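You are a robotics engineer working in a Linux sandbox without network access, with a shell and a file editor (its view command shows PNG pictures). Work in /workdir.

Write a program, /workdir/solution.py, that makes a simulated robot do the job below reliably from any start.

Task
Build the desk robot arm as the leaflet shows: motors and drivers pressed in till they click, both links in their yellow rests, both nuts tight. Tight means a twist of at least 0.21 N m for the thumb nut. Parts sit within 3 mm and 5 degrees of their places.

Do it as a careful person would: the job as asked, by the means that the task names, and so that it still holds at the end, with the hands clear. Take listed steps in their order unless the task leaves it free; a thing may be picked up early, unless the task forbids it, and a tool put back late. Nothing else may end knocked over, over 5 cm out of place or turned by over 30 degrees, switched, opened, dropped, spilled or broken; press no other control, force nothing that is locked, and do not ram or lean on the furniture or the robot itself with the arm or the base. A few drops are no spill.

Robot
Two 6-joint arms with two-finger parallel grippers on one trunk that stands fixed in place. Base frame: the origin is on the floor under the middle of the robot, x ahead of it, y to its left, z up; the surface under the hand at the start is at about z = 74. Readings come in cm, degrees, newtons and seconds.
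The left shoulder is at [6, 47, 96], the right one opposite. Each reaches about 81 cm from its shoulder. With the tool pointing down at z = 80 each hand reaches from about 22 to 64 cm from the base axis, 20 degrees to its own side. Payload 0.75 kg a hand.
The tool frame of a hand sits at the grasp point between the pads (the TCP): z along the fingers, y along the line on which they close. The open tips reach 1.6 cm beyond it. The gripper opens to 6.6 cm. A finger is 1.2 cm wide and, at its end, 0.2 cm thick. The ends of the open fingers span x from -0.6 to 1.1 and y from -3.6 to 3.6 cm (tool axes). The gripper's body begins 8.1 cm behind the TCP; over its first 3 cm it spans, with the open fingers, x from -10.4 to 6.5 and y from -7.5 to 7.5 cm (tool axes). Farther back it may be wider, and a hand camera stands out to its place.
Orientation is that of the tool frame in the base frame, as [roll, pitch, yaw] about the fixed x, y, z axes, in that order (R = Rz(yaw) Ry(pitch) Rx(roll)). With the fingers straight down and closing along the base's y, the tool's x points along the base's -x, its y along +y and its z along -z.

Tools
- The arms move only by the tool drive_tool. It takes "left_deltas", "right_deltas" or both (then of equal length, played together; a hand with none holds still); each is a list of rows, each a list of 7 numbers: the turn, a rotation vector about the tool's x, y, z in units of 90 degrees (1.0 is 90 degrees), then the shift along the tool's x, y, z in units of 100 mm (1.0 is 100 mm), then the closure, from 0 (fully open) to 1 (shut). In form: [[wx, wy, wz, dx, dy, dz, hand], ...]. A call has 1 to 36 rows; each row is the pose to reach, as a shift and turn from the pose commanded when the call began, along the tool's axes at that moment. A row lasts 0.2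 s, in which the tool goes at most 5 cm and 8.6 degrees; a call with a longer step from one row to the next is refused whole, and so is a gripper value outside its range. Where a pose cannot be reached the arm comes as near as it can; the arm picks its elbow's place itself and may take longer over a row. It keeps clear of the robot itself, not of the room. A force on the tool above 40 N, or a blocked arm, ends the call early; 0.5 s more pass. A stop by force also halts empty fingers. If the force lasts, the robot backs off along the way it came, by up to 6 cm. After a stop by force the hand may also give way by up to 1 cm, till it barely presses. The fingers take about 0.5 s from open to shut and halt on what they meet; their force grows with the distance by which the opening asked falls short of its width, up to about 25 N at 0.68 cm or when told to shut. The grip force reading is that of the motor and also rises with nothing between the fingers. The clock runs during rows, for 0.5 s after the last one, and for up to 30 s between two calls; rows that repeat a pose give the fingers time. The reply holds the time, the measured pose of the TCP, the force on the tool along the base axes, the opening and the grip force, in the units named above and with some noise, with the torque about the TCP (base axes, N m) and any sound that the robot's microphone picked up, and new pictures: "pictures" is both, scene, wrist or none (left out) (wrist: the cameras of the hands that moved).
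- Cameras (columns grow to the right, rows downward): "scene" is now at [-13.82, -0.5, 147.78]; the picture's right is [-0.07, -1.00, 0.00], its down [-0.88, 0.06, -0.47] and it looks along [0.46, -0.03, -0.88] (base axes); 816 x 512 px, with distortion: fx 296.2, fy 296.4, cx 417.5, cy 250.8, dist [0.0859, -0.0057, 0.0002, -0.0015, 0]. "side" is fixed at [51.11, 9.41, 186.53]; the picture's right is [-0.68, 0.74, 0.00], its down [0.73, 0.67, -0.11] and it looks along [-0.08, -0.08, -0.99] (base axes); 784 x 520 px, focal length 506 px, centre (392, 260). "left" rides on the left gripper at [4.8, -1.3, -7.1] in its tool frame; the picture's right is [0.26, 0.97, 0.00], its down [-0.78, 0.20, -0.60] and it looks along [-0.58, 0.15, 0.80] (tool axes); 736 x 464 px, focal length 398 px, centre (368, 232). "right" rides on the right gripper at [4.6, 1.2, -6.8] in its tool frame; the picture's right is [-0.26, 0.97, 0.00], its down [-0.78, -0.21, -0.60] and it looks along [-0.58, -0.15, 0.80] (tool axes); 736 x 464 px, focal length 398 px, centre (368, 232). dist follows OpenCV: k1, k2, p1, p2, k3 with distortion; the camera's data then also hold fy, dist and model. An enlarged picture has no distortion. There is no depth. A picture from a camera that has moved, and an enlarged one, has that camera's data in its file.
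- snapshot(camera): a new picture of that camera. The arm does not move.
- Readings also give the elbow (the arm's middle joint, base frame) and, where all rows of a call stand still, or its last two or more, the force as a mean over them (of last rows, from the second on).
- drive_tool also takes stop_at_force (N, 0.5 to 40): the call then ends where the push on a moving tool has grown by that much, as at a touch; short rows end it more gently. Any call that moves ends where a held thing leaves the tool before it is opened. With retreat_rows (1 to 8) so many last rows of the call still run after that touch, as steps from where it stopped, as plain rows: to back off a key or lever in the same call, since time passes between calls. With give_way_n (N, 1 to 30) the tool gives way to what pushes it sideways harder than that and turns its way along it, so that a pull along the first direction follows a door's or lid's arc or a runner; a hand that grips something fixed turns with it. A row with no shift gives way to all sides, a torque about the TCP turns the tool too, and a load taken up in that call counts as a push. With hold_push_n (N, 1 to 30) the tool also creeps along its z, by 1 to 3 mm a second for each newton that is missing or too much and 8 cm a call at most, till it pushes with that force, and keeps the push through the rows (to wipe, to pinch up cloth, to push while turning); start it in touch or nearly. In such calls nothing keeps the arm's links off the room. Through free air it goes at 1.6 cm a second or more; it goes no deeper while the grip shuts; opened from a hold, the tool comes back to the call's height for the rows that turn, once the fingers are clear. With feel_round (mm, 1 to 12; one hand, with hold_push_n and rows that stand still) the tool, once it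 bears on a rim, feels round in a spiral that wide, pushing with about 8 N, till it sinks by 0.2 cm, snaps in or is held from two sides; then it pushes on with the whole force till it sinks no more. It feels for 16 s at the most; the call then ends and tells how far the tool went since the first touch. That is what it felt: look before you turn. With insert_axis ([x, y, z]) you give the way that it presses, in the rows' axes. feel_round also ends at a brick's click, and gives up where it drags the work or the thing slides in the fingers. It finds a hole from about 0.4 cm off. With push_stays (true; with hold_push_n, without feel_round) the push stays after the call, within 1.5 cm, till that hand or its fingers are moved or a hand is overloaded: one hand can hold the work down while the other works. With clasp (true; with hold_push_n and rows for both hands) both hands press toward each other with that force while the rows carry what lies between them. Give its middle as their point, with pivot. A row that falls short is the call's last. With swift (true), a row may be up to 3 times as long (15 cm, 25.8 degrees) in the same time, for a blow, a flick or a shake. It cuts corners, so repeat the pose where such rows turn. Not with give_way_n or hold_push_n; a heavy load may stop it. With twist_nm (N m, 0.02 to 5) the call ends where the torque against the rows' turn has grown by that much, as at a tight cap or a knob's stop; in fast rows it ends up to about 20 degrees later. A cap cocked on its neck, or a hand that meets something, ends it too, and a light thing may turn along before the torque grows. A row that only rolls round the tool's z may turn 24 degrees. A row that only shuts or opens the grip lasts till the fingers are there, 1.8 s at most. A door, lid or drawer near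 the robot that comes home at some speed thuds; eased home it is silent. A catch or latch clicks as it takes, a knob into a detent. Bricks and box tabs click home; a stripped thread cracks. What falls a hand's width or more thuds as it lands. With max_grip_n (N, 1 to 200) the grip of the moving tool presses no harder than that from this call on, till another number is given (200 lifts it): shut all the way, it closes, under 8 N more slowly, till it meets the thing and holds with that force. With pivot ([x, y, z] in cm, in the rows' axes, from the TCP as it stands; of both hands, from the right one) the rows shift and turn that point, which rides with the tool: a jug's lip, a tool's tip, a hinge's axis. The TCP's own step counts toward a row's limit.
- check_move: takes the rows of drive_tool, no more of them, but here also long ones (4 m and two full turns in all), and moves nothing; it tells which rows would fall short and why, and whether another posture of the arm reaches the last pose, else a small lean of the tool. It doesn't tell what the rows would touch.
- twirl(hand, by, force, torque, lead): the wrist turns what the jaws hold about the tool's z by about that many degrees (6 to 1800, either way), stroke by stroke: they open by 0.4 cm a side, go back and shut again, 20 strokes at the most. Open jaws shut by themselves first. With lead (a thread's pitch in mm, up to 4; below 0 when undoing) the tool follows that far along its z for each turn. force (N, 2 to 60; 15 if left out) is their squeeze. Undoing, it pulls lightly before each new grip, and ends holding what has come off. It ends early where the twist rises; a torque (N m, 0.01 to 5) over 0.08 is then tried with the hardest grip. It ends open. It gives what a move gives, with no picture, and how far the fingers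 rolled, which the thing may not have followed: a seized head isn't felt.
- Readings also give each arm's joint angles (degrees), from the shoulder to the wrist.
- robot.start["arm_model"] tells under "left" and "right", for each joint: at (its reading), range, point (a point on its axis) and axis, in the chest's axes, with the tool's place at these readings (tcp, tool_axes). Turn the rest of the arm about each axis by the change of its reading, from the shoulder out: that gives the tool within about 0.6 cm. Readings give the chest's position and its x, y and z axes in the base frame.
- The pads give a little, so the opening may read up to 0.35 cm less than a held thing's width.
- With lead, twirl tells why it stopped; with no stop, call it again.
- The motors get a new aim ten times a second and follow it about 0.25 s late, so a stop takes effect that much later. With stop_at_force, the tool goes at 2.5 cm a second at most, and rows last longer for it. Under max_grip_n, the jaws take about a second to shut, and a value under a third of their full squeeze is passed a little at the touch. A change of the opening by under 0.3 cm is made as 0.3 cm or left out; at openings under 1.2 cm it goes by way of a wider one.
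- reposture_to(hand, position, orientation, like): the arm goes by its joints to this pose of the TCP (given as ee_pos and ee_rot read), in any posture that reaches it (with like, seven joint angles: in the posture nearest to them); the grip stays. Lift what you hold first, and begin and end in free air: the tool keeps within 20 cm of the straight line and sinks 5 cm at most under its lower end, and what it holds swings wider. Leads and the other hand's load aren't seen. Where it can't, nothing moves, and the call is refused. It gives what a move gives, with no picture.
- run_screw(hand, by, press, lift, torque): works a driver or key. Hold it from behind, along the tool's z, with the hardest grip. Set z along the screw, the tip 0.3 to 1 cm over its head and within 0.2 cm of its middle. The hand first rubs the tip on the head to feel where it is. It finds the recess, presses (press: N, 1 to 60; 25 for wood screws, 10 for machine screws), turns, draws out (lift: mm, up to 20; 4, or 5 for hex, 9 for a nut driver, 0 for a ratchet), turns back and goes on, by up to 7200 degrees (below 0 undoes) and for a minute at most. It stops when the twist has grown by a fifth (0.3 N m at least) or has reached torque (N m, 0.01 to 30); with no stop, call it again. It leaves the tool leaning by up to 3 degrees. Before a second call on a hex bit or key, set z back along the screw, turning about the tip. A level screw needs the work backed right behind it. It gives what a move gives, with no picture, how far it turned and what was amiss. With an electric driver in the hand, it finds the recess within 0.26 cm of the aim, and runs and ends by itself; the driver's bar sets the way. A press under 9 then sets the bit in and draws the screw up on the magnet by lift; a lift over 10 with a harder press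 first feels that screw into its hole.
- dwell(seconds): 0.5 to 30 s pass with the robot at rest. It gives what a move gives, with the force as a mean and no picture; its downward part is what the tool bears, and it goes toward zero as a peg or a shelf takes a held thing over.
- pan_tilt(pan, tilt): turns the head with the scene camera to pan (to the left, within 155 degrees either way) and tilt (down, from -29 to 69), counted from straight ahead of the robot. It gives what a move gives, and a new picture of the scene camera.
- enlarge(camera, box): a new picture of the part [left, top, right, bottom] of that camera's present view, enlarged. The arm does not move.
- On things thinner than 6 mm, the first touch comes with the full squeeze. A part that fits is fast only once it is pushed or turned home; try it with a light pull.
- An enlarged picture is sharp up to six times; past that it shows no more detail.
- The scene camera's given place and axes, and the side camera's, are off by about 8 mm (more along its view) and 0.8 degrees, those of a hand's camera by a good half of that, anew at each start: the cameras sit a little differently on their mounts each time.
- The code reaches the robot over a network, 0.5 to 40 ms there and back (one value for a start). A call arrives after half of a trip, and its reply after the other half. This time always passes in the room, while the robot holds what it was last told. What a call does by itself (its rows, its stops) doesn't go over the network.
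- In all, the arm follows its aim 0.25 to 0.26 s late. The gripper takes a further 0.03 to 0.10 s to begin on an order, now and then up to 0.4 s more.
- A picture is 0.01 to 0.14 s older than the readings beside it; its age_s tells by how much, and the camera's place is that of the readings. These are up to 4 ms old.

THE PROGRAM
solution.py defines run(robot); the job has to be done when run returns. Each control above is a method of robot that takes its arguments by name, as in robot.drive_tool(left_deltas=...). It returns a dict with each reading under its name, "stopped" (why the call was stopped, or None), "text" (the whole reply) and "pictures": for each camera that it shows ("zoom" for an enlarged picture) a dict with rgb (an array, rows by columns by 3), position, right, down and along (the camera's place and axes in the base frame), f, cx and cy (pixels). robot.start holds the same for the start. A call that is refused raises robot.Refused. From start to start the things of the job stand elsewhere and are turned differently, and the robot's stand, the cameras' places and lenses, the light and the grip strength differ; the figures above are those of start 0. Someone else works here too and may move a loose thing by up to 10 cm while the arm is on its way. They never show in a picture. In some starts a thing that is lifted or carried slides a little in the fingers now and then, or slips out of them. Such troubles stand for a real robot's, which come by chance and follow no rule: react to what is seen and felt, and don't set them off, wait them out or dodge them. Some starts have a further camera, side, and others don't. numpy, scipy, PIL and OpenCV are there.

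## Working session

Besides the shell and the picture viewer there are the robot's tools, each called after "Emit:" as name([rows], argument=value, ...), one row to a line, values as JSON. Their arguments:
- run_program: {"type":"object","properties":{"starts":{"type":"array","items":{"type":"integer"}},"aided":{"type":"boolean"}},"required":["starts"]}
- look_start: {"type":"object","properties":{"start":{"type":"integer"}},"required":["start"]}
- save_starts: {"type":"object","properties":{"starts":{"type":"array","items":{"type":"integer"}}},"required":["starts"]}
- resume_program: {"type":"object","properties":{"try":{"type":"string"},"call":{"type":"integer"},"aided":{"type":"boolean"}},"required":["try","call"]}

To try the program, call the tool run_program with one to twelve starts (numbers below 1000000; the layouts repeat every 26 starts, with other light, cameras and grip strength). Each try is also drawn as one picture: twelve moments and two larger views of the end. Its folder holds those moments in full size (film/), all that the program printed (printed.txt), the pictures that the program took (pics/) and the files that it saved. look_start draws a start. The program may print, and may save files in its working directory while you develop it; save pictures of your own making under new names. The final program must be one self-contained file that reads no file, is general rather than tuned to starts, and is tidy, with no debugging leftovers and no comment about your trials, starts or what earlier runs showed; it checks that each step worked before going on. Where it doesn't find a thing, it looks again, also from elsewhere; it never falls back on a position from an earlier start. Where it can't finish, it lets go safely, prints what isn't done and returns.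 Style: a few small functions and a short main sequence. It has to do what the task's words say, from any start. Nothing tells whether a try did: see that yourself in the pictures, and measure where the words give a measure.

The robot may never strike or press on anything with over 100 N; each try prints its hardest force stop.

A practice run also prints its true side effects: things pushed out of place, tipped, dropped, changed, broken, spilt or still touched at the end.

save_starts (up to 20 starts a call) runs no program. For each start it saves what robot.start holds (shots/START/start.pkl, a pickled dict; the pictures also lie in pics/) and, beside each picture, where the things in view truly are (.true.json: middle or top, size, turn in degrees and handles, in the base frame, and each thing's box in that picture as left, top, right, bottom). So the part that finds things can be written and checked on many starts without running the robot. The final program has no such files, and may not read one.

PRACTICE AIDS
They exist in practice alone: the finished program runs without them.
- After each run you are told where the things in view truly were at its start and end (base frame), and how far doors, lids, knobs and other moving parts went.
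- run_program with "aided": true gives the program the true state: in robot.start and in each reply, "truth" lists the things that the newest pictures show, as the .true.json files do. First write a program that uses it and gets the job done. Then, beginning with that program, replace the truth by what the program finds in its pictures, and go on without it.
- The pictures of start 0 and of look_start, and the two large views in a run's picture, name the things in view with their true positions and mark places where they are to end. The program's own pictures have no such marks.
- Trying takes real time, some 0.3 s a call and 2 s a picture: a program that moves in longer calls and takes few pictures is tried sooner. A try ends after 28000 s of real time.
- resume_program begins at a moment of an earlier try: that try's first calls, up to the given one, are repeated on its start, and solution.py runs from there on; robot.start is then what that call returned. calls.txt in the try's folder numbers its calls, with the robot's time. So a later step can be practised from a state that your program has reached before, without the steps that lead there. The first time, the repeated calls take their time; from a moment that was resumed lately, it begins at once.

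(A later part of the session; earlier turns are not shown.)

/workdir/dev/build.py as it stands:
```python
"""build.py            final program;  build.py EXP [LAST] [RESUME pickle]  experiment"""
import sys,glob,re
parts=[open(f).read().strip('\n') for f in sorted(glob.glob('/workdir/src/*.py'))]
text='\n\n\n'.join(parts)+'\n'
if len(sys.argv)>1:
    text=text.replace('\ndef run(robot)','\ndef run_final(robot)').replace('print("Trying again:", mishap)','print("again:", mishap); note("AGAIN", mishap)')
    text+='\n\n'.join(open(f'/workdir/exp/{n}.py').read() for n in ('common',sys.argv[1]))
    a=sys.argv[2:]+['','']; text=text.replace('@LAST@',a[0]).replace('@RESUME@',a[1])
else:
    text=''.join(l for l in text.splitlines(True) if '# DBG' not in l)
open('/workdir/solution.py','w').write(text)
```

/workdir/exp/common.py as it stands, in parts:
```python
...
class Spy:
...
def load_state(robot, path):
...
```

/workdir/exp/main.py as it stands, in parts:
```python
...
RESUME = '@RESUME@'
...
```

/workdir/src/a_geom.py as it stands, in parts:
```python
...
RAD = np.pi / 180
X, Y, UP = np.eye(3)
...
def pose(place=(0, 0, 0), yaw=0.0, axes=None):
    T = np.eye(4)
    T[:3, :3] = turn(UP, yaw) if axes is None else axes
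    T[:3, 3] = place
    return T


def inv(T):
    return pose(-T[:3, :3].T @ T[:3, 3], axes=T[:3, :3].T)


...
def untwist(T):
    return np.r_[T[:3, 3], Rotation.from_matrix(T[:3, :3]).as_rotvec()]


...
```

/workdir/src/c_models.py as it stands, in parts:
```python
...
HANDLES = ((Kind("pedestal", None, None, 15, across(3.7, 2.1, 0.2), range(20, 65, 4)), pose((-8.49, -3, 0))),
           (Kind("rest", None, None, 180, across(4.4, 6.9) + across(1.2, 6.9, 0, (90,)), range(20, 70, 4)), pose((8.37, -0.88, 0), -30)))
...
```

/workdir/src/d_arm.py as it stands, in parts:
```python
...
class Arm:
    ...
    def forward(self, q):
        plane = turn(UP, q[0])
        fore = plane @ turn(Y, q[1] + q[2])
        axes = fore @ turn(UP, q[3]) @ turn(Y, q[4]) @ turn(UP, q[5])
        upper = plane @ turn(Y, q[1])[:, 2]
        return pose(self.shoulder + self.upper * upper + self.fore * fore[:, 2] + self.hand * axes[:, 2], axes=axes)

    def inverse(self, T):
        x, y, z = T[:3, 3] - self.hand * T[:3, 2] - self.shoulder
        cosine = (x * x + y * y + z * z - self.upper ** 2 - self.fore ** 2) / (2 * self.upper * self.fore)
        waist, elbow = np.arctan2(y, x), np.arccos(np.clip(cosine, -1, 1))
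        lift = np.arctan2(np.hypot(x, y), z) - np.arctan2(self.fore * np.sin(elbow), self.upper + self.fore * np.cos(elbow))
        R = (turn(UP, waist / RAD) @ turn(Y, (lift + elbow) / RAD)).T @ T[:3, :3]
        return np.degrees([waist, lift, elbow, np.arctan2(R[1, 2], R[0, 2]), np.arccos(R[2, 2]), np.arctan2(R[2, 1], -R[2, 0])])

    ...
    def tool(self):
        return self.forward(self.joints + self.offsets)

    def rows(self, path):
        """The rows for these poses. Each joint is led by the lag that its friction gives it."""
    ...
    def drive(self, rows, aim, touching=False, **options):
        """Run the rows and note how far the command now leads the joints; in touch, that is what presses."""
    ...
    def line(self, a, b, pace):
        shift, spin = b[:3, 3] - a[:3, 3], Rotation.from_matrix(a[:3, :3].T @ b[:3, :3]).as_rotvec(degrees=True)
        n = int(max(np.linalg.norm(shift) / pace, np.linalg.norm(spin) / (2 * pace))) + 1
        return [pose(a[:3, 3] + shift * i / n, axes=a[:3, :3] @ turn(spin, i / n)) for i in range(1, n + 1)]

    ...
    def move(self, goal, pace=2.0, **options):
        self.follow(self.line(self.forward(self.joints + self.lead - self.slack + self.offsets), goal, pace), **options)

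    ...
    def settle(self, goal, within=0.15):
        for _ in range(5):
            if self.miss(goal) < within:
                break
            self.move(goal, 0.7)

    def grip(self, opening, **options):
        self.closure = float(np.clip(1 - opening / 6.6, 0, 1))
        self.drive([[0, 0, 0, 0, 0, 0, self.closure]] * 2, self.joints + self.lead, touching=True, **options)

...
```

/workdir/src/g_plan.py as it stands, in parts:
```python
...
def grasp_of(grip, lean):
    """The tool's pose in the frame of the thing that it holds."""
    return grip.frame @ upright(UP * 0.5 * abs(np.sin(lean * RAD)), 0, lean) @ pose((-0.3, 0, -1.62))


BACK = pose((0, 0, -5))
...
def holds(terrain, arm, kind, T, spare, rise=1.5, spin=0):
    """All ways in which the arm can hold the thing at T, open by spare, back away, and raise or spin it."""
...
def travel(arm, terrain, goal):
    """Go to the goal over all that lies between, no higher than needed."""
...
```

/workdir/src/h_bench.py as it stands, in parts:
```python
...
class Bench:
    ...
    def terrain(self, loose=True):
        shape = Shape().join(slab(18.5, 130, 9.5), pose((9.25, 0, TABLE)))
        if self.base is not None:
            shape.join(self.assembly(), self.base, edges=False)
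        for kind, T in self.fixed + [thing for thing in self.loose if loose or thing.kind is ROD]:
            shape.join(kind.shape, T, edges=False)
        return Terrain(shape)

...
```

Emit:
run_program(starts=[0,1,7,10])

```text
start 0: the program ran to its end; ended at 545 s after 421 calls; force stops 0; side effects: none; picture: runs/019_start0/film.png
truly, at the start (base frame, cm): arm base middle [50.3, 0.5, 78.7], turned -94.0 degrees; upper arm link middle [67.9, 28.3, 78.0], turned 121.0 degrees; forearm link middle [33.8, -33.0, 75.0], turned -104.0 degrees; ball bearing middle [53.4, 43.4, 74.4], turned -86.0 degrees; large gear middle [33.7, 29.6, 74.9], turned 90.0 degrees; small gear middle [36.8, 8.9, 74.8], turned -77.0 degrees; ball bearing middle [56.8, -22.5, 74.4], turned 69.0 degrees; large gear middle [44.3, -27.6, 74.9], turned -169.0 degrees; small gear middle [32.1, -5.5, 74.8], turned -11.0 degrees; suction cup middle [32.8, 14.7, 75.2], turned 9.0 degrees; guide bush middle [38.6, -14.8, 75.2], turned -81.0 degrees; lift rod middle [59.9, -34.0, 80.2], turned -90.0 degrees; tall motor middle [53.2, 19.0, 77.1], turned 177.0 degrees; short motor middle [51.3, -23.8, 76.4], turned 125.0 degrees; thumb nut middle [66.4, 39.4, 74.8], turned 83.0 degrees; motor driver middle [29.7, 1.6, 75.2], turned -31.0 degrees
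truly, at the end (base frame, cm): arm base middle [39.2, 0.0, 78.7], turned -90.0 degrees; upper arm link middle [67.9, 28.3, 78.0], turned 121.0 degrees; forearm link middle [33.8, -33.0, 75.0], turned -104.0 degrees; ball bearing middle [36.2, 8.5, 78.4], turned -133.0 degrees; large gear middle [33.7, 29.6, 74.9], turned 90.0 degrees; small gear middle [42.5, 30.3, 74.8], turned -60.0 degrees; ball bearing middle [56.8, -22.5, 74.4], turned 69.0 degrees; large gear middle [44.3, -27.6, 74.9], turned -169.0 degrees; small gear middle [40.0, -42.3, 74.8], turned -61.0 degrees; suction cup middle [36.7, -11.4, 76.6], turned -41.0 degrees; guide bush middle [42.8, -36.1, 75.2], turned -115.0 degrees; lift rod middle [59.9, -34.0, 80.2], turned -90.0 degrees; tall motor middle [36.2, 12.2, 78.6], turned 90.0 degrees; short motor middle [51.3, -23.8, 76.4], turned 125.0 degrees; thumb nut middle [66.4, 39.4, 74.8], turned 83.0 degrees; motor driver middle [34.6, 1.2, 76.8], turned -90.0 degrees
built 5 cpu 32

start 1: the program ran to its end; ended at 579 s after 442 calls; force stops 1, the hardest at 40 N; side effects: none; picture: runs/019_start1/film.png
truly, at the start (base frame, cm): arm base middle [57.1, 1.3, 78.7], turned 102.0 degrees; upper arm link middle [66.1, 32.6, 78.0], turned 18.0 degrees; forearm link middle [46.0, -42.9, 75.0], turned 95.0 degrees; ball bearing middle [32.0, 11.4, 74.4], turned -22.0 degrees; large gear middle [36.6, 23.0, 74.9], turned 56.0 degrees; small gear middle [51.2, 22.0, 74.8], turned 180.0 degrees; ball bearing middle [75.3, -43.8, 74.4], turned 66.0 degrees; large gear middle [64.3, -35.4, 74.9], turned 14.0 degrees; small gear middle [34.8, 0.2, 74.8], turned 84.0 degrees; suction cup middle [43.5, -5.9, 75.2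], turned -152.0 degrees; guide bush middle [45.4, -25.0, 75.2], turned 40.0 degrees; lift rod middle [56.0, -37.9, 80.2], turned -74.0 degrees; tall motor middle [67.0, 41.5, 77.1], turned 89.0 degrees; short motor middle [55.5, -25.9, 76.4], turned 89.0 degrees; thumb nut middle [40.3, 13.4, 74.8], turned 89.0 degrees; motor driver middle [50.4, 28.8, 75.2], turned 126.0 degrees
truly, at the end (base frame, cm): arm base middle [37.6, -0.1, 78.7], turned 90.0 degrees; upper arm link middle [66.1, 32.6, 78.0], turned 18.0 degrees; forearm link middle [46.0, -42.9, 75.0], turned 95.0 degrees; ball bearing middle [40.6, -8.6, 78.4], turned 11.0 degrees; large gear middle [36.6, 23.0, 74.9], turned 56.0 degrees; small gear middle [51.2, 22.0, 74.8], turned 180.0 degrees; ball bearing middle [75.3, -43.8, 74.4], turned 66.0 degrees; large gear middle [64.3, -35.4, 74.9], turned 14.0 degrees; small gear middle [42.1, 29.5, 74.8], turned 119.0 degrees; suction cup middle [40.2, 11.3, 76.6], turned -167.0 degrees; guide bush middle [45.4, -25.0, 75.2], turned 40.0 degrees; lift rod middle [56.0, -37.9, 80.2], turned -74.0 degrees; tall motor middle [40.6, -12.2, 78.7], turned 0.0 degrees; short motor middle [55.5, -25.9, 76.4], turned 89.0 degrees; thumb nut middle [44.2, 24.0, 74.8], turned 108.0 degrees; motor driver middle [42.2, -1.3, 76.9], turned -89.0 degrees
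built 5 cpu 34

start 7: the program ran to its end; ended at 533 s after 424 calls; force stops 1, the hardest at 40 N; side effects: none; picture: runs/019_start7/film.png
truly, at the start (base frame, cm): arm base middle [49.1, 3.7, 78.7], turned -91.0 degrees; upper arm link middle [62.5, 37.0, 78.0], turned 24.0 degrees; forearm link middle [55.6, -26.0, 75.0], turned -53.0 degrees; ball bearing middle [49.9, 25.6, 74.4], turned 61.0 degrees; large gear middle [37.8, 40.7, 74.9], turned -17.0 degrees; small gear middle [32.7, -2.4, 74.8], turned -78.0 degrees; ball bearing middle [46.1, -27.7, 74.4], turned -4.0 degrees; large gear middle [40.3, -39.9, 74.9], turned -22.0 degrees; small gear middle [32.4, -18.8, 74.8], turned -102.0 degrees; suction cup middle [34.9, 21.1, 75.2], turned 150.0 degrees; guide bush middle [27.6, -5.9, 75.2], turned 65.0 degrees; lift rod middle [63.6, -39.8, 80.2], turned -62.0 degrees; tall motor middle [35.6, 11.7, 77.1], turned 150.0 degrees; short motor middle [34.9, -32.9, 76.4], turned -88.0 degrees; thumb nut middle [44.3, 48.4, 74.8], turned -138.0 degrees; motor driver middle [30.2, 14.2, 75.2], turned 88.0 degrees
truly, at the end (base frame, cm): arm base middle [38.0, 0.4, 78.7], turned -90.0 degrees; upper arm link middle [62.5, 37.0, 78.0], turned 24.0 degrees; forearm link middle [55.6, -26.0, 75.0], turned -53.0 degrees; ball bearing middle [35.1, 8.9, 78.4], turned 29.0 degrees; large gear middle [37.8, 40.7, 74.9], turned -17.0 degrees; small gear middle [44.7, -20.7, 74.8], turned -121.0 degrees; ball bearing middle [46.1, -27.7, 74.4], turned -4.0 degrees; large gear middle [40.3, -39.9, 74.9], turned -22.0 degrees; small gear middle [32.4, -18.8, 74.8], turned -102.0 degrees; suction cup middle [35.6, -10.9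, 76.6], turned -155.0 degrees; guide bush middle [38.7, -27.0, 75.2], turned 38.0 degrees; lift rod middle [63.6, -39.8, 80.2], turned -62.0 degrees; tall motor middle [35.1, 12.6, 78.6], turned 90.0 degrees; short motor middle [34.9, -32.9, 76.4], turned -88.0 degrees; thumb nut middle [44.3, 48.4, 74.8], turned -138.0 degrees; motor driver middle [33.4, 1.6, 76.8], turned 90.0 degrees
again: the driver is not where it was
built 5 cpu 35

start 10: the program ran to its end; ended at 453 s after 364 calls; force stops 2, the hardest at 40 N; side effects: none; picture: runs/019_start10/film.png
truly, at the start (base frame, cm): arm base middle [43.5, -2.0, 78.7], turned -90.0 degrees; upper arm link middle [44.5, 27.5, 78.0], turned 7.0 degrees; forearm link middle [43.6, -25.1, 75.0], turned -149.0 degrees; ball bearing middle [55.3, -5.2, 74.4], turned -37.0 degrees; large gear middle [29.3, 38.3, 74.9], turned -104.0 degrees; small gear middle [23.3, -8.3, 74.8], turned -94.0 degrees; ball bearing middle [56.7, -12.3, 74.4], turned 104.0 degrees; large gear middle [30.6, -37.3, 74.9], turned 116.0 degrees; small gear middle [59.7, -39.3, 74.8], turned 130.0 degrees; suction cup middle [30.7, 29.1, 75.2], turned -78.0 degrees; guide bush middle [30.8, -5.4, 75.2], turned 51.0 degrees; lift rod middle [41.1, -40.6, 80.2], turned -124.0 degrees; tall motor middle [57.6, 22.0, 77.1], turned -104.0 degrees; short motor middle [41.2, -52.0, 76.4], turned -131.0 degrees; thumb nut middle [46.1, 37.0, 74.8], turned -13.0 degrees; motor driver middle [27.8, 2.8, 75.2], turned -120.0 degrees
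truly, at the end (base frame, cm): arm base middle [38.1, -0.3, 78.7], turned -90.0 degrees; upper arm link middle [44.5, 27.5, 78.0], turned 7.0 degrees; forearm link middle [43.6, -25.1, 75.0], turned -149.0 degrees; ball bearing middle [55.3, -5.2, 74.4], turned -37.0 degrees; large gear middle [29.3, 38.3, 74.9], turned -104.0 degrees; small gear middle [23.3, -8.3, 74.8], turned -94.0 degrees; ball bearing middle [35.0, 8.3, 78.4], turned 130.0 degrees; large gear middle [30.6, -37.3, 74.9], turned 116.0 degrees; small gear middle [59.7, -39.3, 74.8], turned 130.0 degrees; suction cup middle [35.7, -11.7, 76.6], turned -31.0 degrees; guide bush middle [32.7, -20.8, 75.2], turned 45.0 degrees; lift rod middle [41.1, -40.6, 80.2], turned -124.0 degrees; tall motor middle [35.0, 11.9, 78.6], turned -89.0 degrees; short motor middle [41.2, -52.0, 76.4], turned -131.0 degrees; thumb nut middle [46.1, 37.0, 74.8], turned -13.0 degrees; motor driver middle [33.5, 0.9, 76.8], turned -90.0 degrees
again: the bush is not where it was
built 5 cpu 32
```

```bash
cd /workdir; sed -n '/===== cup/,$p' runs/019_start1/log.txt | cut -c1-230; grep -h -B3 STOP runs/019_*/log.txt | cut -c1-260
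```

```text
216 272 ===== cup cpu 28.73
216 272 shift to [51.  0.]
216 272 take cup right 22 [ 39.78 -26.54]
220 278   seen 0.93 91 [-0.19 -0.15  0.07 -0.03 -0.1   0.  ]
223 281   seen 0.84 89 [ 0.01 -0.01 -0.01 -0.06 -0.16  0.  ]
234 292   load 0.86 63 [ 0.04  0.05  0.02  0.5  -0.19  0.  ]
239 299 take cup left 22 [51.34  0.56]
247 312   seen 0.90 90 [-0.21  0.17  0.03  0.1  -0.09  0.  ]
250 314   seen 0.79 89 [-0.01  0.06 -0.    0.08 -0.13  0.  ]
263 328   load 0.89 71 [ 0.01 -0.05 -0.06 -0.13 -0.16 -0.  ]
263 328   base 0.83 187 [ 0.08 -0.02 -0.02]
266 331     low -0.16 [ 0.12 -0.17  0.42] [-2.6, 5.2, 13.0] left joints allow a turn about the tool's z of: [100.0, -240.0]
267 348     felt [-0.59 -0.09  0.38] left joints allow a turn about the tool's z of: [100.0, -240.0]|the left tool went since the first touch: [-0.69, 0.14, -0.05]
268 349     low -0.30 [0.05 0.05 0.15] [-11.5, 5.6, 19.3] left joints allow a turn about the tool's z of: [100.0, -240.0]
269 351     pressed [ 0.13 -0.04 -0.48] [-16.8, 7.5, 29.1] left joints allow a turn about the tool's z of: [100.0, -240.0]
275 356   base 0.81 303 [-0.03  0.01  0.01]
275 356   part cup 0.72 41 [-0.03  0.1  -0.09 -0.08 -0.58 -0.  ]
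276 357 ===== first driver cpu 30.84
276 357 take driver left -8 [50.87 28.97]
281 362   seen 0.71 94 [-0.09  0.02  0.09  0.04  0.03  1.15]
284 365   seen 0.73 92 [ 0.01  0.04 -0.05  0.05  0.03  0.27]
297 381   load 0.79 52 [-0.07 -0.04  0.12 -0.11  1.76  0.07]
297 381   base 0.83 219 [-0.04  0.08 -0.11]
304 387     low 0.09 [ 0.05 -0.12  0.65] [-1.4, 2.1, 11.0] left joints allow a turn about the tool's z of: [310.0, -30.0]
305 394    STOP drive_tool stopped in row 6 (left hand): it sank and bears again, or is held from two sides; the commanded pose is now the measured one
305 394     felt [ 0.1  -0.01  0.08] left joints allow a turn about the tool's z of: [310.0, -30.0]|the left tool went since the first touch: [0.03, 0.13, -0.58]|stopped in row 6 (left hand): it sank and bears again, or is held fr
306 395     low -0.30 [0.1  0.01 0.08] [-9.7, 15.4, 8.7] left joints allow a turn about the tool's z of: [310.0, -30.0]
307 398     pressed [ 0.19 -0.13 -0.01] [-11.6, 17.2, 28.0] left joints allow a turn about the tool's z of: [310.0, -30.0]
313 403   base 0.75 319 [-0.01  0.02 -0.01]
313 403   part first driver 0.88 82 [ 0.16 -0.   -0.14 -0.5  -4.22  0.77]
314 404 ===== second driver cpu 31.33
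314 404 take driver left 8 [33.07 30.02]
321 416   seen 0.69 100 [ 0.1  -0.15 -0.04  0.02 -0.14  1.06]
324 418   seen 0.71 95 [ 0.04  0.01  0.12  0.03  0.22 -0.09]
336 438   load 0.89 57 [-0.09 -0.01  0.05 -0.01  1.46 -0.14]
336 438   base 0.82 187 [ 0.01 -0.    0.01]
343 445     low 0.18 [ 0.23 -0.3   0.76] [-4.9, 7.0, 2.6] left joints allow a turn about the tool's z of: [310.0, -30.0]
344 462     felt [-0.02 -0.65  0.7 ] left joints allow a turn about the tool's z of: [320.0, -30.0]|the left tool went since the first touch: [-0.33, -0.3, -0.02]
345 463     low -0.20 [ 0.01 -0.66  0.72] [-6.0, 2.6, 22.6] left joints allow a turn about the tool's z of: [310.0, -30.0]
348 465   load 0.82 56 [-0.01 -0.    0.03  0.07  0.37 -0.33]
348 465   base 0.79 173 [ 0.05  0.11 -0.  ]
355 471     low -0.03 [ 0.06 -0.01  0.63] [-5.6, 6.2, 12.4] left joints allow a turn about the tool's z of: [320.0, -30.0]
356 478    STOP drive_tool stopped in row 6 (left hand): it sank and bears again, or is held from two sides; the commanded pose is now the measured one
356 478     felt [0.12 0.02 0.15] left joints allow a turn about the tool's z of: [310.0, -30.0]|the left tool went since the first touch: [0.12, -0.02, -0.47]|stopped in row 6 (left hand): it sank and bears again, or is held from
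357 479     low -0.30 [0.12 0.01 0.15] [7.3, -9.9, 4.5] left joints allow a turn about the tool's z of: [320.0, -30.0]
358 481     pressed [ 0.23 -0.06  0.07] [-18.2, 17.8, 27.2] left joints allow a turn about the tool's z of: [320.0, -30.0]
364 486   base 0.59 330 [ 0.03 -0.04 -0.02]
364 486   part second driver 0.65 81 [ 0.03 -0.02 -0.01 -0.65 -1.23  0.65]
365 487 ===== shoulder bearing cpu 31.97
365 487 take bearing left 22 [36.45 38.78]
371 498   seen 0.80 145 [-0.27  0.06  0.24  0.08 -0.11  0.  ]
374 500   seen 0.81 145 [ 0.01  0.02 -0.03  0.13 -0.13  0.  ]
382 512   load 0.90 117 [ 0.3  -0.05 -0.    0.4   0.27 -0.  ]
382 512   base 0.92 130 [-0.06 -0.05  0.08]
389 518     low 5.16 [0.07 0.07 5.32] [-0.4, -0.4, 1.6] left joints allow a turn about the tool's z of: [170.0, -170.0]
390 518     low 4.42 [0.08 0.06 4.74] [-1.2, 1.8, 2.0] left joints allow a turn about the tool's z of: [170.0, -170.0]
391 519     low 3.84 [0.11 0.03 4.16] [1.2, -2.2, 2.2] left joints allow a turn about the tool's z of: [170.0, -170.0]
392 520     low 3.26 [-0.02  0.    3.57] [1.0, -2.2, 2.1] left joints allow a turn about the tool's z of: [170.0, -170.0]
393 521     low 2.67 [0.   0.03 2.91] [1.6, -1.4, 2.4] left joints allow a turn about the tool's z of: [170.0, -170.0]
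394 522     low 2.01 [-0.05 -0.03  2.15] [1.2, -1.4, 3.6] left joints allow a turn about the tool's z of: [170.0, -170.0]
395 523     low 1.25 [-0.01 -0.01  1.4 ] [0.3, -1.2, 3.0] left joints allow a turn about the tool's z of: [170.0, -170.0]
396 524     low 0.50 [ 0.   -0.    0.69] [0.6, -0.2, 3.4] left joints allow a turn about the tool's z of: [170.0, -170.0]
397 525     low -0.21 [-0.    0.02  0.12] [0.5, -1.5, 3.1] left joints allow a turn about the tool's z of: [170.0, -170.0]
398 526     low -0.30 [0.   0.01 0.07] [0.6, -1.4, 2.6] left joints allow a turn about the tool's z of: [170.0, -170.0]
399 528    STOP drive_tool stopped in row 8 (left hand): the force on the tool passed its limit at 40 N (the readings are from after the stop); the commanded pose is now the measured one
399 528     pressed [ 0.17 -0.26 -0.33] [-1.4, 1.4, 6.4] left joints allow a turn about the tool's z of: [170.0, -170.0]|stops so far: 1, the hardest at 40 N|stopped in row 8 (left hand): the force on the tool passed its limit at 
405 532   base 0.70 315 [ 0.01 -0.01  0.06]
405 532   part shoulder bearing 0.87 123 [-0.01 -0.02  0.04 -0.29 -0.47 -0.  ]
406 534 ===== tall motor cpu 32.72
406 534 take tall motor left 34 [67.12 41.7 ]
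412 542   seen 0.77 134 [ 0.17  0.32  0.26 -0.11 -0.06 -0.75]
415 544   seen 0.77 133 [-0.02  0.    0.04 -0.12  0.09  0.15]
424 558   load 0.66 113 [ 0.06 -0.03  0.02 -0.14 -1.9   0.5 ]
424 558   base 0.78 111 [-0.03 -0.12 -0.02]
431 564     low -0.14 [-0.1  -0.18  0.2 ] [5.0, -5.9, 1.6] left joints allow a turn about the tool's z of: [130.0, -220.0]|stops so far: 1, the hardest at 40 N
432 564     low -0.30 [-0.1  -0.19  0.2 ] [-2.7, 4.7, 2.9] left joints allow a turn about the tool's z of: [130.0, -220.0]|stops so far: 1, the hardest at 40 N
433 566     pressed [ 0.04 -0.61 -0.11] [-1.2, 3.7, 18.6] left hand out of reach, approached as far as the arm can: row 5 (row 5: joint 2 at its end (1 is at the shoulder); short by 0.0 cm and 0.0 degrees)|left joints allow a turn
439 571   base 0.69 243 [-0.    0.06 -0.06]
439 571   part tall motor 0.74 58 [-0.01 -0.   -0.03  0.08 -1.14  0.18]
331 430   load 0.85 55 [-0.03  0.    0.06  0.05  2.16  0.48]
331 430   base 0.79 278 [ 0.01 -0.01  0.02]
337 435     low 0.12 [-0.02  0.02  0.76] [-1.8, -1.9, 11.8] right joints allow a turn about the tool's z of: [210.0, -140.0]
338 444    STOP drive_tool stopped in row 6 (right hand): it sank and bears again, or is held from two sides; the commanded pose is now the measured one
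--
297 381   load 0.79 52 [-0.07 -0.04  0.12 -0.11  1.76  0.07]
297 381   base 0.83 219 [-0.04  0.08 -0.11]
304 387     low 0.09 [ 0.05 -0.12  0.65] [-1.4, 2.1, 11.0] left joints allow a turn about the tool's z of: [310.0, -30.0]
305 394    STOP drive_tool stopped in row 6 (left hand): it sank and bears again, or is held from two sides; the commanded pose is now the measured one
--
348 465   load 0.82 56 [-0.01 -0.    0.03  0.07  0.37 -0.33]
348 465   base 0.79 173 [ 0.05  0.11 -0.  ]
355 471     low -0.03 [ 0.06 -0.01  0.63] [-5.6, 6.2, 12.4] left joints allow a turn about the tool's z of: [320.0, -30.0]
356 478    STOP drive_tool stopped in row 6 (left hand): it sank and bears again, or is held from two sides; the commanded pose is now the measured one
--
396 524     low 0.50 [ 0.   -0.    0.69] [0.6, -0.2, 3.4] left joints allow a turn about the tool's z of: [170.0, -170.0]
397 525     low -0.21 [-0.    0.02  0.12] [0.5, -1.5, 3.1] left joints allow a turn about the tool's z of: [170.0, -170.0]
398 526     low -0.30 [0.   0.01 0.07] [0.6, -1.4, 2.6] left joints allow a turn about the tool's z of: [170.0, -170.0]
399 528    STOP drive_tool stopped in row 8 (left hand): the force on the tool passed its limit at 40 N (the readings are from after the stop); the commanded pose is now the measured one
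--
200 257     low -0.20 [ 0.09 -0.03 -0.06] [0.2, 0.0, 5.6] right joints allow a turn about the tool's z of: [160.0, -190.0]
201 258     low -0.30 [ 0.1  -0.   -0.07] [-0.1, -1.4, 8.4] right joints allow a turn about the tool's z of: [160.0, -190.0]
202 260     pressed [0.73 0.7  0.03] [-8.8, -10.9, 29.3] right joints allow a turn about the tool's z of: [160.0, -190.0]
204 262    STOP drive_tool stopped in row 1 (right hand): the force on the tool passed its limit at 40 N (the readings are from after the stop); the commanded pose is now the measured one
--
228 286   load 0.81 54 [ 0.04  0.03 -0.03  0.15  1.41 -0.33]
228 286   base 0.89 191 [-0.06 -0.23 -0.15]
235 292     low 0.05 [0.24 0.18 0.71] [0.2, -1.0, 10.8] right joints allow a turn about the tool's z of: [200.0, -140.0]|stops so far: 1, the hardest at 40 N
236 298    STOP drive_tool stopped in row 6 (right hand): it sank and bears again, or is held from two sides; the commanded pose is now the measured one
--
315 393     low 0.19 [ 0.07 -0.06  0.1 ] [2.2, 3.0, 2.5] right joints allow a turn about the tool's z of: [170.0, -180.0]|stops so far: 1, the hardest at 40 N
316 394     low -0.30 [ 0.08 -0.05  0.07] [-3.4, -6.1, 7.6] right joints allow a turn about the tool's z of: [170.0, -180.0]|stops so far: 1, the hardest at 40 N
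317 396     pressed [ 0.25  0.18 -0.11] [-7.9, -17.7, 27.1] right joints allow a turn about the tool's z of: [170.0, -180.0]|stops so far: 1, the hardest at 40 N
319 398    STOP drive_tool stopped in row 1 (right hand): the force on the tool passed its limit at 40 N (the readings are from after the stop); the commanded pose is now the measured one
--
256 320   load 0.90 62 [ 0.08 -0.02  0.25  0.17 -0.04 -0.  ]
256 320   base 0.90 79 [ 0.02  0.06 -0.07]
259 323     low -0.28 [0.12 0.1  0.51] [-5.6, -6.9, 17.8] right joints allow a turn about the tool's z of: [200.0, -150.0]
260 336    STOP drive_tool stopped in row 6 (right hand): it sank and bears again, or is held from two sides; the commanded pose is now the measured one
260 336     felt [-0.38 -0.05  0.01] right joints allow a turn about the tool's z of: [190.0, -150.0]|the right tool went since the first touch: [-0.6, -0.2, -0.53]|stopped in row 6 (right hand): it sank and bears again, or is held from two sides; the commande
261 337     low -0.30 [-0.24  0.13 -0.12] [-8.3, -7.4, 10.1] right joints allow a turn about the tool's z of: [200.0, -150.0]
262 339     pressed [ 0.08  0.47 -0.21] [-16.8, -16.5, 29.1] right joints allow a turn about the tool's z of: [200.0, -150.0]
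264 341    STOP drive_tool stopped in row 1 (right hand): the force on the tool passed its limit at 40 N (the readings are from after the stop); the commanded pose is now the measured one
--
333 416   load 0.85 59 [-0.07 -0.02  0.   -0.08  0.95  0.6 ]
333 416   base 0.72 199 [0.1  0.04 0.03]
340 422     low 0.14 [ 0.09 -0.15  0.72] [-1.1, 2.2, 5.0] left joints allow a turn about the tool's z of: [140.0, -200.0]|stops so far: 1, the hardest at 40 N
341 430    STOP drive_tool stopped in row 6 (left hand): it sank and bears again, or is held from two sides; the commanded pose is now the measured one
```

```bash
cd /workdir; grep -ih "click\|sound\|hear" runs/019_*/log.txt | cut -c1-300 | head; grep -h "=====" runs/019_start10/log.txt; cat > exp/stiff.py <<'E'
def jac(arm):
    q = arm.joints + arm.offsets; T = arm.forward(q); J = []
    for i in range(6):
        d = np.zeros(6); d[i] = 0.01; U = arm.forward(q + d)
        J.append(np.r_[(U[:3, 3] - T[:3, 3]) / 100, Rotation.from_matrix(U[:3, :3] @ T[:3, :3].T).as_rotvec()] / (0.01 * RAD))
    return np.array(J)
def aim_at(arm, q, **k):
    start = arm.forward(arm.joints + arm.lead); rows = []
    for T in arm.line(start, arm.forward(q), 1.0):
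        step = untwist(inv(start) @ T); rows.append([*map(float, step[3:] / (90 * RAD)), *map(float, step[:3] / 10), arm.closure])
    arm.drive(rows + rows[-1:] * 3, q, touching=True, **k)
def run(robot):
    robot = Spy(robot); bench = load_state(robot, '@RESUME@'); arm = bench.arms[0]
    print(sorted(k for k in robot.start if not k.startswith(('left', 'right'))))
    kind, place = HANDLES[0]
    hold = min(holds(bench.terrain(), arm, kind._replace(leans=(0,)), bench.base @ place, 2.0), key=lambda h: h.cost)
    G = hold.pose @ grasp_of(hold.grip, 0)
    arm.grip(5.7); travel(arm, bench.terrain(), G @ BACK @ BACK)
    for name, step, n in (('zero', 0 * X, 8), ('down.1', -0.1 * UP, 14), ('x.03', 0.03 * X, 14), ('down.3', -0.3 * UP, 8)):
        T = arm.tool; out = []
        for i in range(n):
            T = pose(step) @ T; before = arm.joints; q = arm.joints + arm.lead + (arm.inverse(T) - arm.inverse(pose(-step) @ T))
            aim_at(arm, q); out.append((arm.tool[:3, 3] - T[:3, 3]) * 10)
        print(name, *(np.round(np.array(out).T, 1).tolist()), sep='\n  ')
    arm.move(G @ BACK); arm.move(G, 1); arm.settle(G); arm.grip(0)
    q0 = arm.joints.copy(); rows = []
    for i, d in enumerate((4, 3, 1.5, 6, 3, 6)):
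        for s in (1, -1):
            q = q0.copy(); q[i] += s * d; aim_at(arm, q)
            tau = jac(arm) @ np.r_[arm.reply['left_wrist_force'], arm.reply['left_moment']]
            rows.append((arm.lead.copy(), tau)); print(i, arm.lead, tau)
    L, Tq = np.array(rows).transpose(1, 0, 2)
    print('k', [-np.polyfit(L[:, i] * RAD, Tq[:, i], 1)[0].round(1) for i in range(6)])
    aim_at(arm, q0); arm.grip(5.7); arm.move(arm.tool @ BACK)
E
python3 dev/build.py stiff x /workdir/runs/019_start10/state_cup.pkl
```

```text
295 376     pressed [ 0.11 -0.23 -0.11] [-10.0, 16.0, 27.2] left joints allow a turn about the tool's z of: [140.0, -200.0]|heard: snap
340 447     pressed [ 0.26  0.16 -0.07] [-9.8, -18.3, 27.5] right joints allow a turn about the tool's z of: [210.0, -140.0]|heard: snap
412 532     pressed [ 0.12 -0.46 -0.81] [-8.1, 6.8, 25.0] left joints allow a turn about the tool's z of: [130.0, -210.0]|heard: snap
236 298     felt [0.13 0.06 0.07] right joints allow a turn about the tool's z of: [200.0, -140.0]|the right tool went since the first touch: [-0.13, -0.16, -0.62]|heard: snap|stops so far: 1, the hardest at 40 N|stopped in row 6 (right hand): it sank and bears again, or is held from two sides; the 
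277 348     pressed [ 0.15 -0.23  0.  ] [-8.0, 16.9, 29.6] left joints allow a turn about the tool's z of: [140.0, -200.0]|heard: snap|stops so far: 1, the hardest at 40 N
355 440     pressed [ 0.13 -0.33 -0.32] [-9.1, 11.5, 26.5] left joints allow a turn about the tool's z of: [130.0, -210.0]|heard: snap|stops so far: 2, the hardest at 40 N
308 388     pressed [ 0.17 -0.09 -0.14] [-7.3, 9.7, 28.2] left joints allow a turn about the tool's z of: [230.0, -110.0]|heard: snap|stops so far: 1, the hardest at 40 N
343 433     pressed [ 0.04 -0.23 -0.16] [-12.6, 23.4, 26.5] left joints allow a turn about the tool's z of: [140.0, -200.0]|heard: snap|stops so far: 1, the hardest at 40 N
414 519     low -0.30 [ 0.02 -0.04 -0.24] [-7.2, 3.2, 14.3] left joints allow a turn about the tool's z of: [130.0, -210.0]|heard: snap|stops so far: 1, the hardest at 40 N
56 80 ===== ready cpu 14.42
153 199 ===== cup cpu 27.02
209 266 ===== first driver cpu 29.28
245 307 ===== second driver cpu 29.76
284 355 ===== shoulder bearing cpu 30.26
324 402 ===== tall motor cpu 30.95
```

Emit:
resume_program(try="019_start10", call=153)

```text
start 10: the program ran to its end; ended at 300 s after 69 calls; force stops 0; side effects: none; picture: runs/020_start10/film.png
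truly, at the start (base frame, cm): arm base middle [43.5, -2.0, 78.7], turned -90.0 degrees; upper arm link middle [44.5, 27.5, 78.0], turned 7.0 degrees; forearm link middle [43.6, -25.1, 75.0], turned -149.0 degrees; ball bearing middle [55.3, -5.2, 74.4], turned -37.0 degrees; large gear middle [29.3, 38.3, 74.9], turned -104.0 degrees; small gear middle [23.3, -8.3, 74.8], turned -94.0 degrees; ball bearing middle [56.7, -12.3, 74.4], turned 104.0 degrees; large gear middle [30.6, -37.3, 74.9], turned 116.0 degrees; small gear middle [59.7, -39.3, 74.8], turned 130.0 degrees; suction cup middle [30.7, 29.1, 75.2], turned -78.0 degrees; guide bush middle [30.8, -5.4, 75.2], turned 51.0 degrees; lift rod middle [41.1, -40.6, 80.2], turned -124.0 degrees; tall motor middle [57.6, 22.0, 77.1], turned -104.0 degrees; short motor middle [41.2, -52.0, 76.4], turned -131.0 degrees; thumb nut middle [46.1, 37.0, 74.8], turned -13.0 degrees; motor driver middle [27.8, 2.8, 75.2], turned -120.0 degrees
truly, at the end (base frame, cm): arm base middle [38.1, 0.0, 78.7], turned -90.0 degrees; upper arm link middle [44.5, 27.5, 78.0], turned 7.0 degrees; forearm link middle [43.6, -25.1, 75.0], turned -149.0 degrees; ball bearing middle [55.3, -5.2, 74.4], turned -37.0 degrees; large gear middle [29.3, 38.3, 74.9], turned -104.0 degrees; small gear middle [23.3, -8.3, 74.8], turned -94.0 degrees; ball bearing middle [56.7, -12.3, 74.4], turned 104.0 degrees; large gear middle [30.6, -37.3, 74.9], turned 116.0 degrees; small gear middle [59.7, -39.3, 74.8], turned 130.0 degrees; suction cup middle [30.7, 29.1, 75.2], turned -78.0 degrees; guide bush middle [32.7, -20.8, 75.2], turned 45.0 degrees; lift rod middle [41.1, -40.6, 80.2], turned -124.0 degrees; tall motor middle [57.6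, 22.0, 77.1], turned -104.0 degrees; short motor middle [41.2, -52.0, 76.4], turned -131.0 degrees; thumb nut middle [46.1, 37.0, 74.8], turned -13.0 degrees; motor driver middle [32.5, -30.1, 75.2], turned -150.0 degrees
['arm_model', 'chest axes', 'chest position', 'head pan, tilt', 'pictures', 'stopped', 't', 'text']
zero
  [0.1, 0.2, 0.1, -0.0, -0.0, -0.0, -0.0, -0.1]
  [-0.4, -0.5, -0.6, -0.7, -0.8, -0.9, -1.0, -1.0]
  [0.2, 0.2, 0.1, 0.0, -0.1, -0.2, -0.3, -0.4]
down.1
  [0.1, 0.2, 0.5, 0.7, 0.7, 0.9, 0.9, 1.1, 0.9, 1.2, 1.3, 0.9, 0.7, 1.0]
  [-0.1, -0.2, -0.8, -1.1, -1.2, -1.7, -1.7, -2.2, -2.1, -2.5, -2.4, -2.2, -2.3, -2.1]
  [0.7, 1.5, 2.3, 3.0, 2.5, 2.6, 3.3, 3.6, 4.2, 4.2, 4.2, 3.6, 3.6, 3.7]
x.03
  [-0.5, -0.9, -0.9, -1.2, -1.4, -1.4, -1.8, -2.0, -1.9, -2.1, -2.0, -2.0, -2.2, -2.2]
  [-0.2, 0.0, 0.2, 0.4, 0.4, 0.6, 0.6, 0.5, 0.6, 0.8, 0.9, 0.9, 0.8, 0.9]
  [-0.6, -1.1, -1.5, -1.8, -2.3, -2.8, -2.6, -2.7, -2.7, -2.8, -2.8, -2.9, -3.0, -3.0]
down.3
  [0.1, 1.2, 1.7, 1.4, 1.6, 1.9, 1.8, 1.6]
  [0.2, -0.6, -1.4, -1.3, -1.2, -1.3, -1.1, -0.8]
  [1.0, 2.1, 3.2, 3.3, 2.5, 3.3, 4.0, 4.0]
0 [ 2.19  0.03 -0.1   1.74  0.38 -1.07] [-7.24  2.54  0.33 -1.85 -0.71  0.29]
0 [-3.91  0.04 -0.16 -1.93 -0.01  1.54] [10.9   0.59  0.48  2.87  0.15 -0.53]
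1 [-0.37  3.01 -0.19 -0.61  0.14  0.37] [ 1.72 -7.72 -1.84  0.66  1.63 -0.05]
1 [-0.47 -2.96 -0.24 -0.13  0.11  0.2 ] [ 1.39  8.74  1.38  0.47 -2.18 -0.14]
2 [-0.5   0.25  0.87 -0.09  0.59  0.15] [ 1.66 -2.53 -5.46  0.46 -2.85 -0.01]
2 [-0.42 -0.09 -1.46 -0.27 -0.23  0.53] [ 0.79  7.77  9.56  0.24  3.9  -0.13]
3 [ 0.9  -0.07  0.06  2.   -0.22  1.76] [-2.56 -0.6  -0.78 -2.19 -0.2  -0.62]
3 [-1.67  0.04  0.04 -2.74 -0.11 -0.76] [ 4.8  -0.46 -0.78  2.74 -0.44  0.31]
4 [-0.43 -0.03  0.16  0.5   1.81  1.2 ] [ 0.87  3.32 -1.57 -0.29 -2.64 -0.46]
4 [-0.31  0.22 -0.51  0.2  -2.23  0.79] [ 0.56 -0.88  4.63  0.02  4.07 -0.22]
5 [-0.31  0.2  -0.46  0.36  0.54  2.4 ] [ 0.75  5.34  3.75 -0.31  0.56 -0.56]
5 [-0.19  0.27 -0.5  -0.17  0.29 -2.49] [ 0.41  1.56  0.28  0.62 -0.24  0.62]
k [np.float64(168.2), np.float64(160.8), np.float64(374.6), np.float64(63.9), np.float64(103.0), np.float64(16.2)]
```

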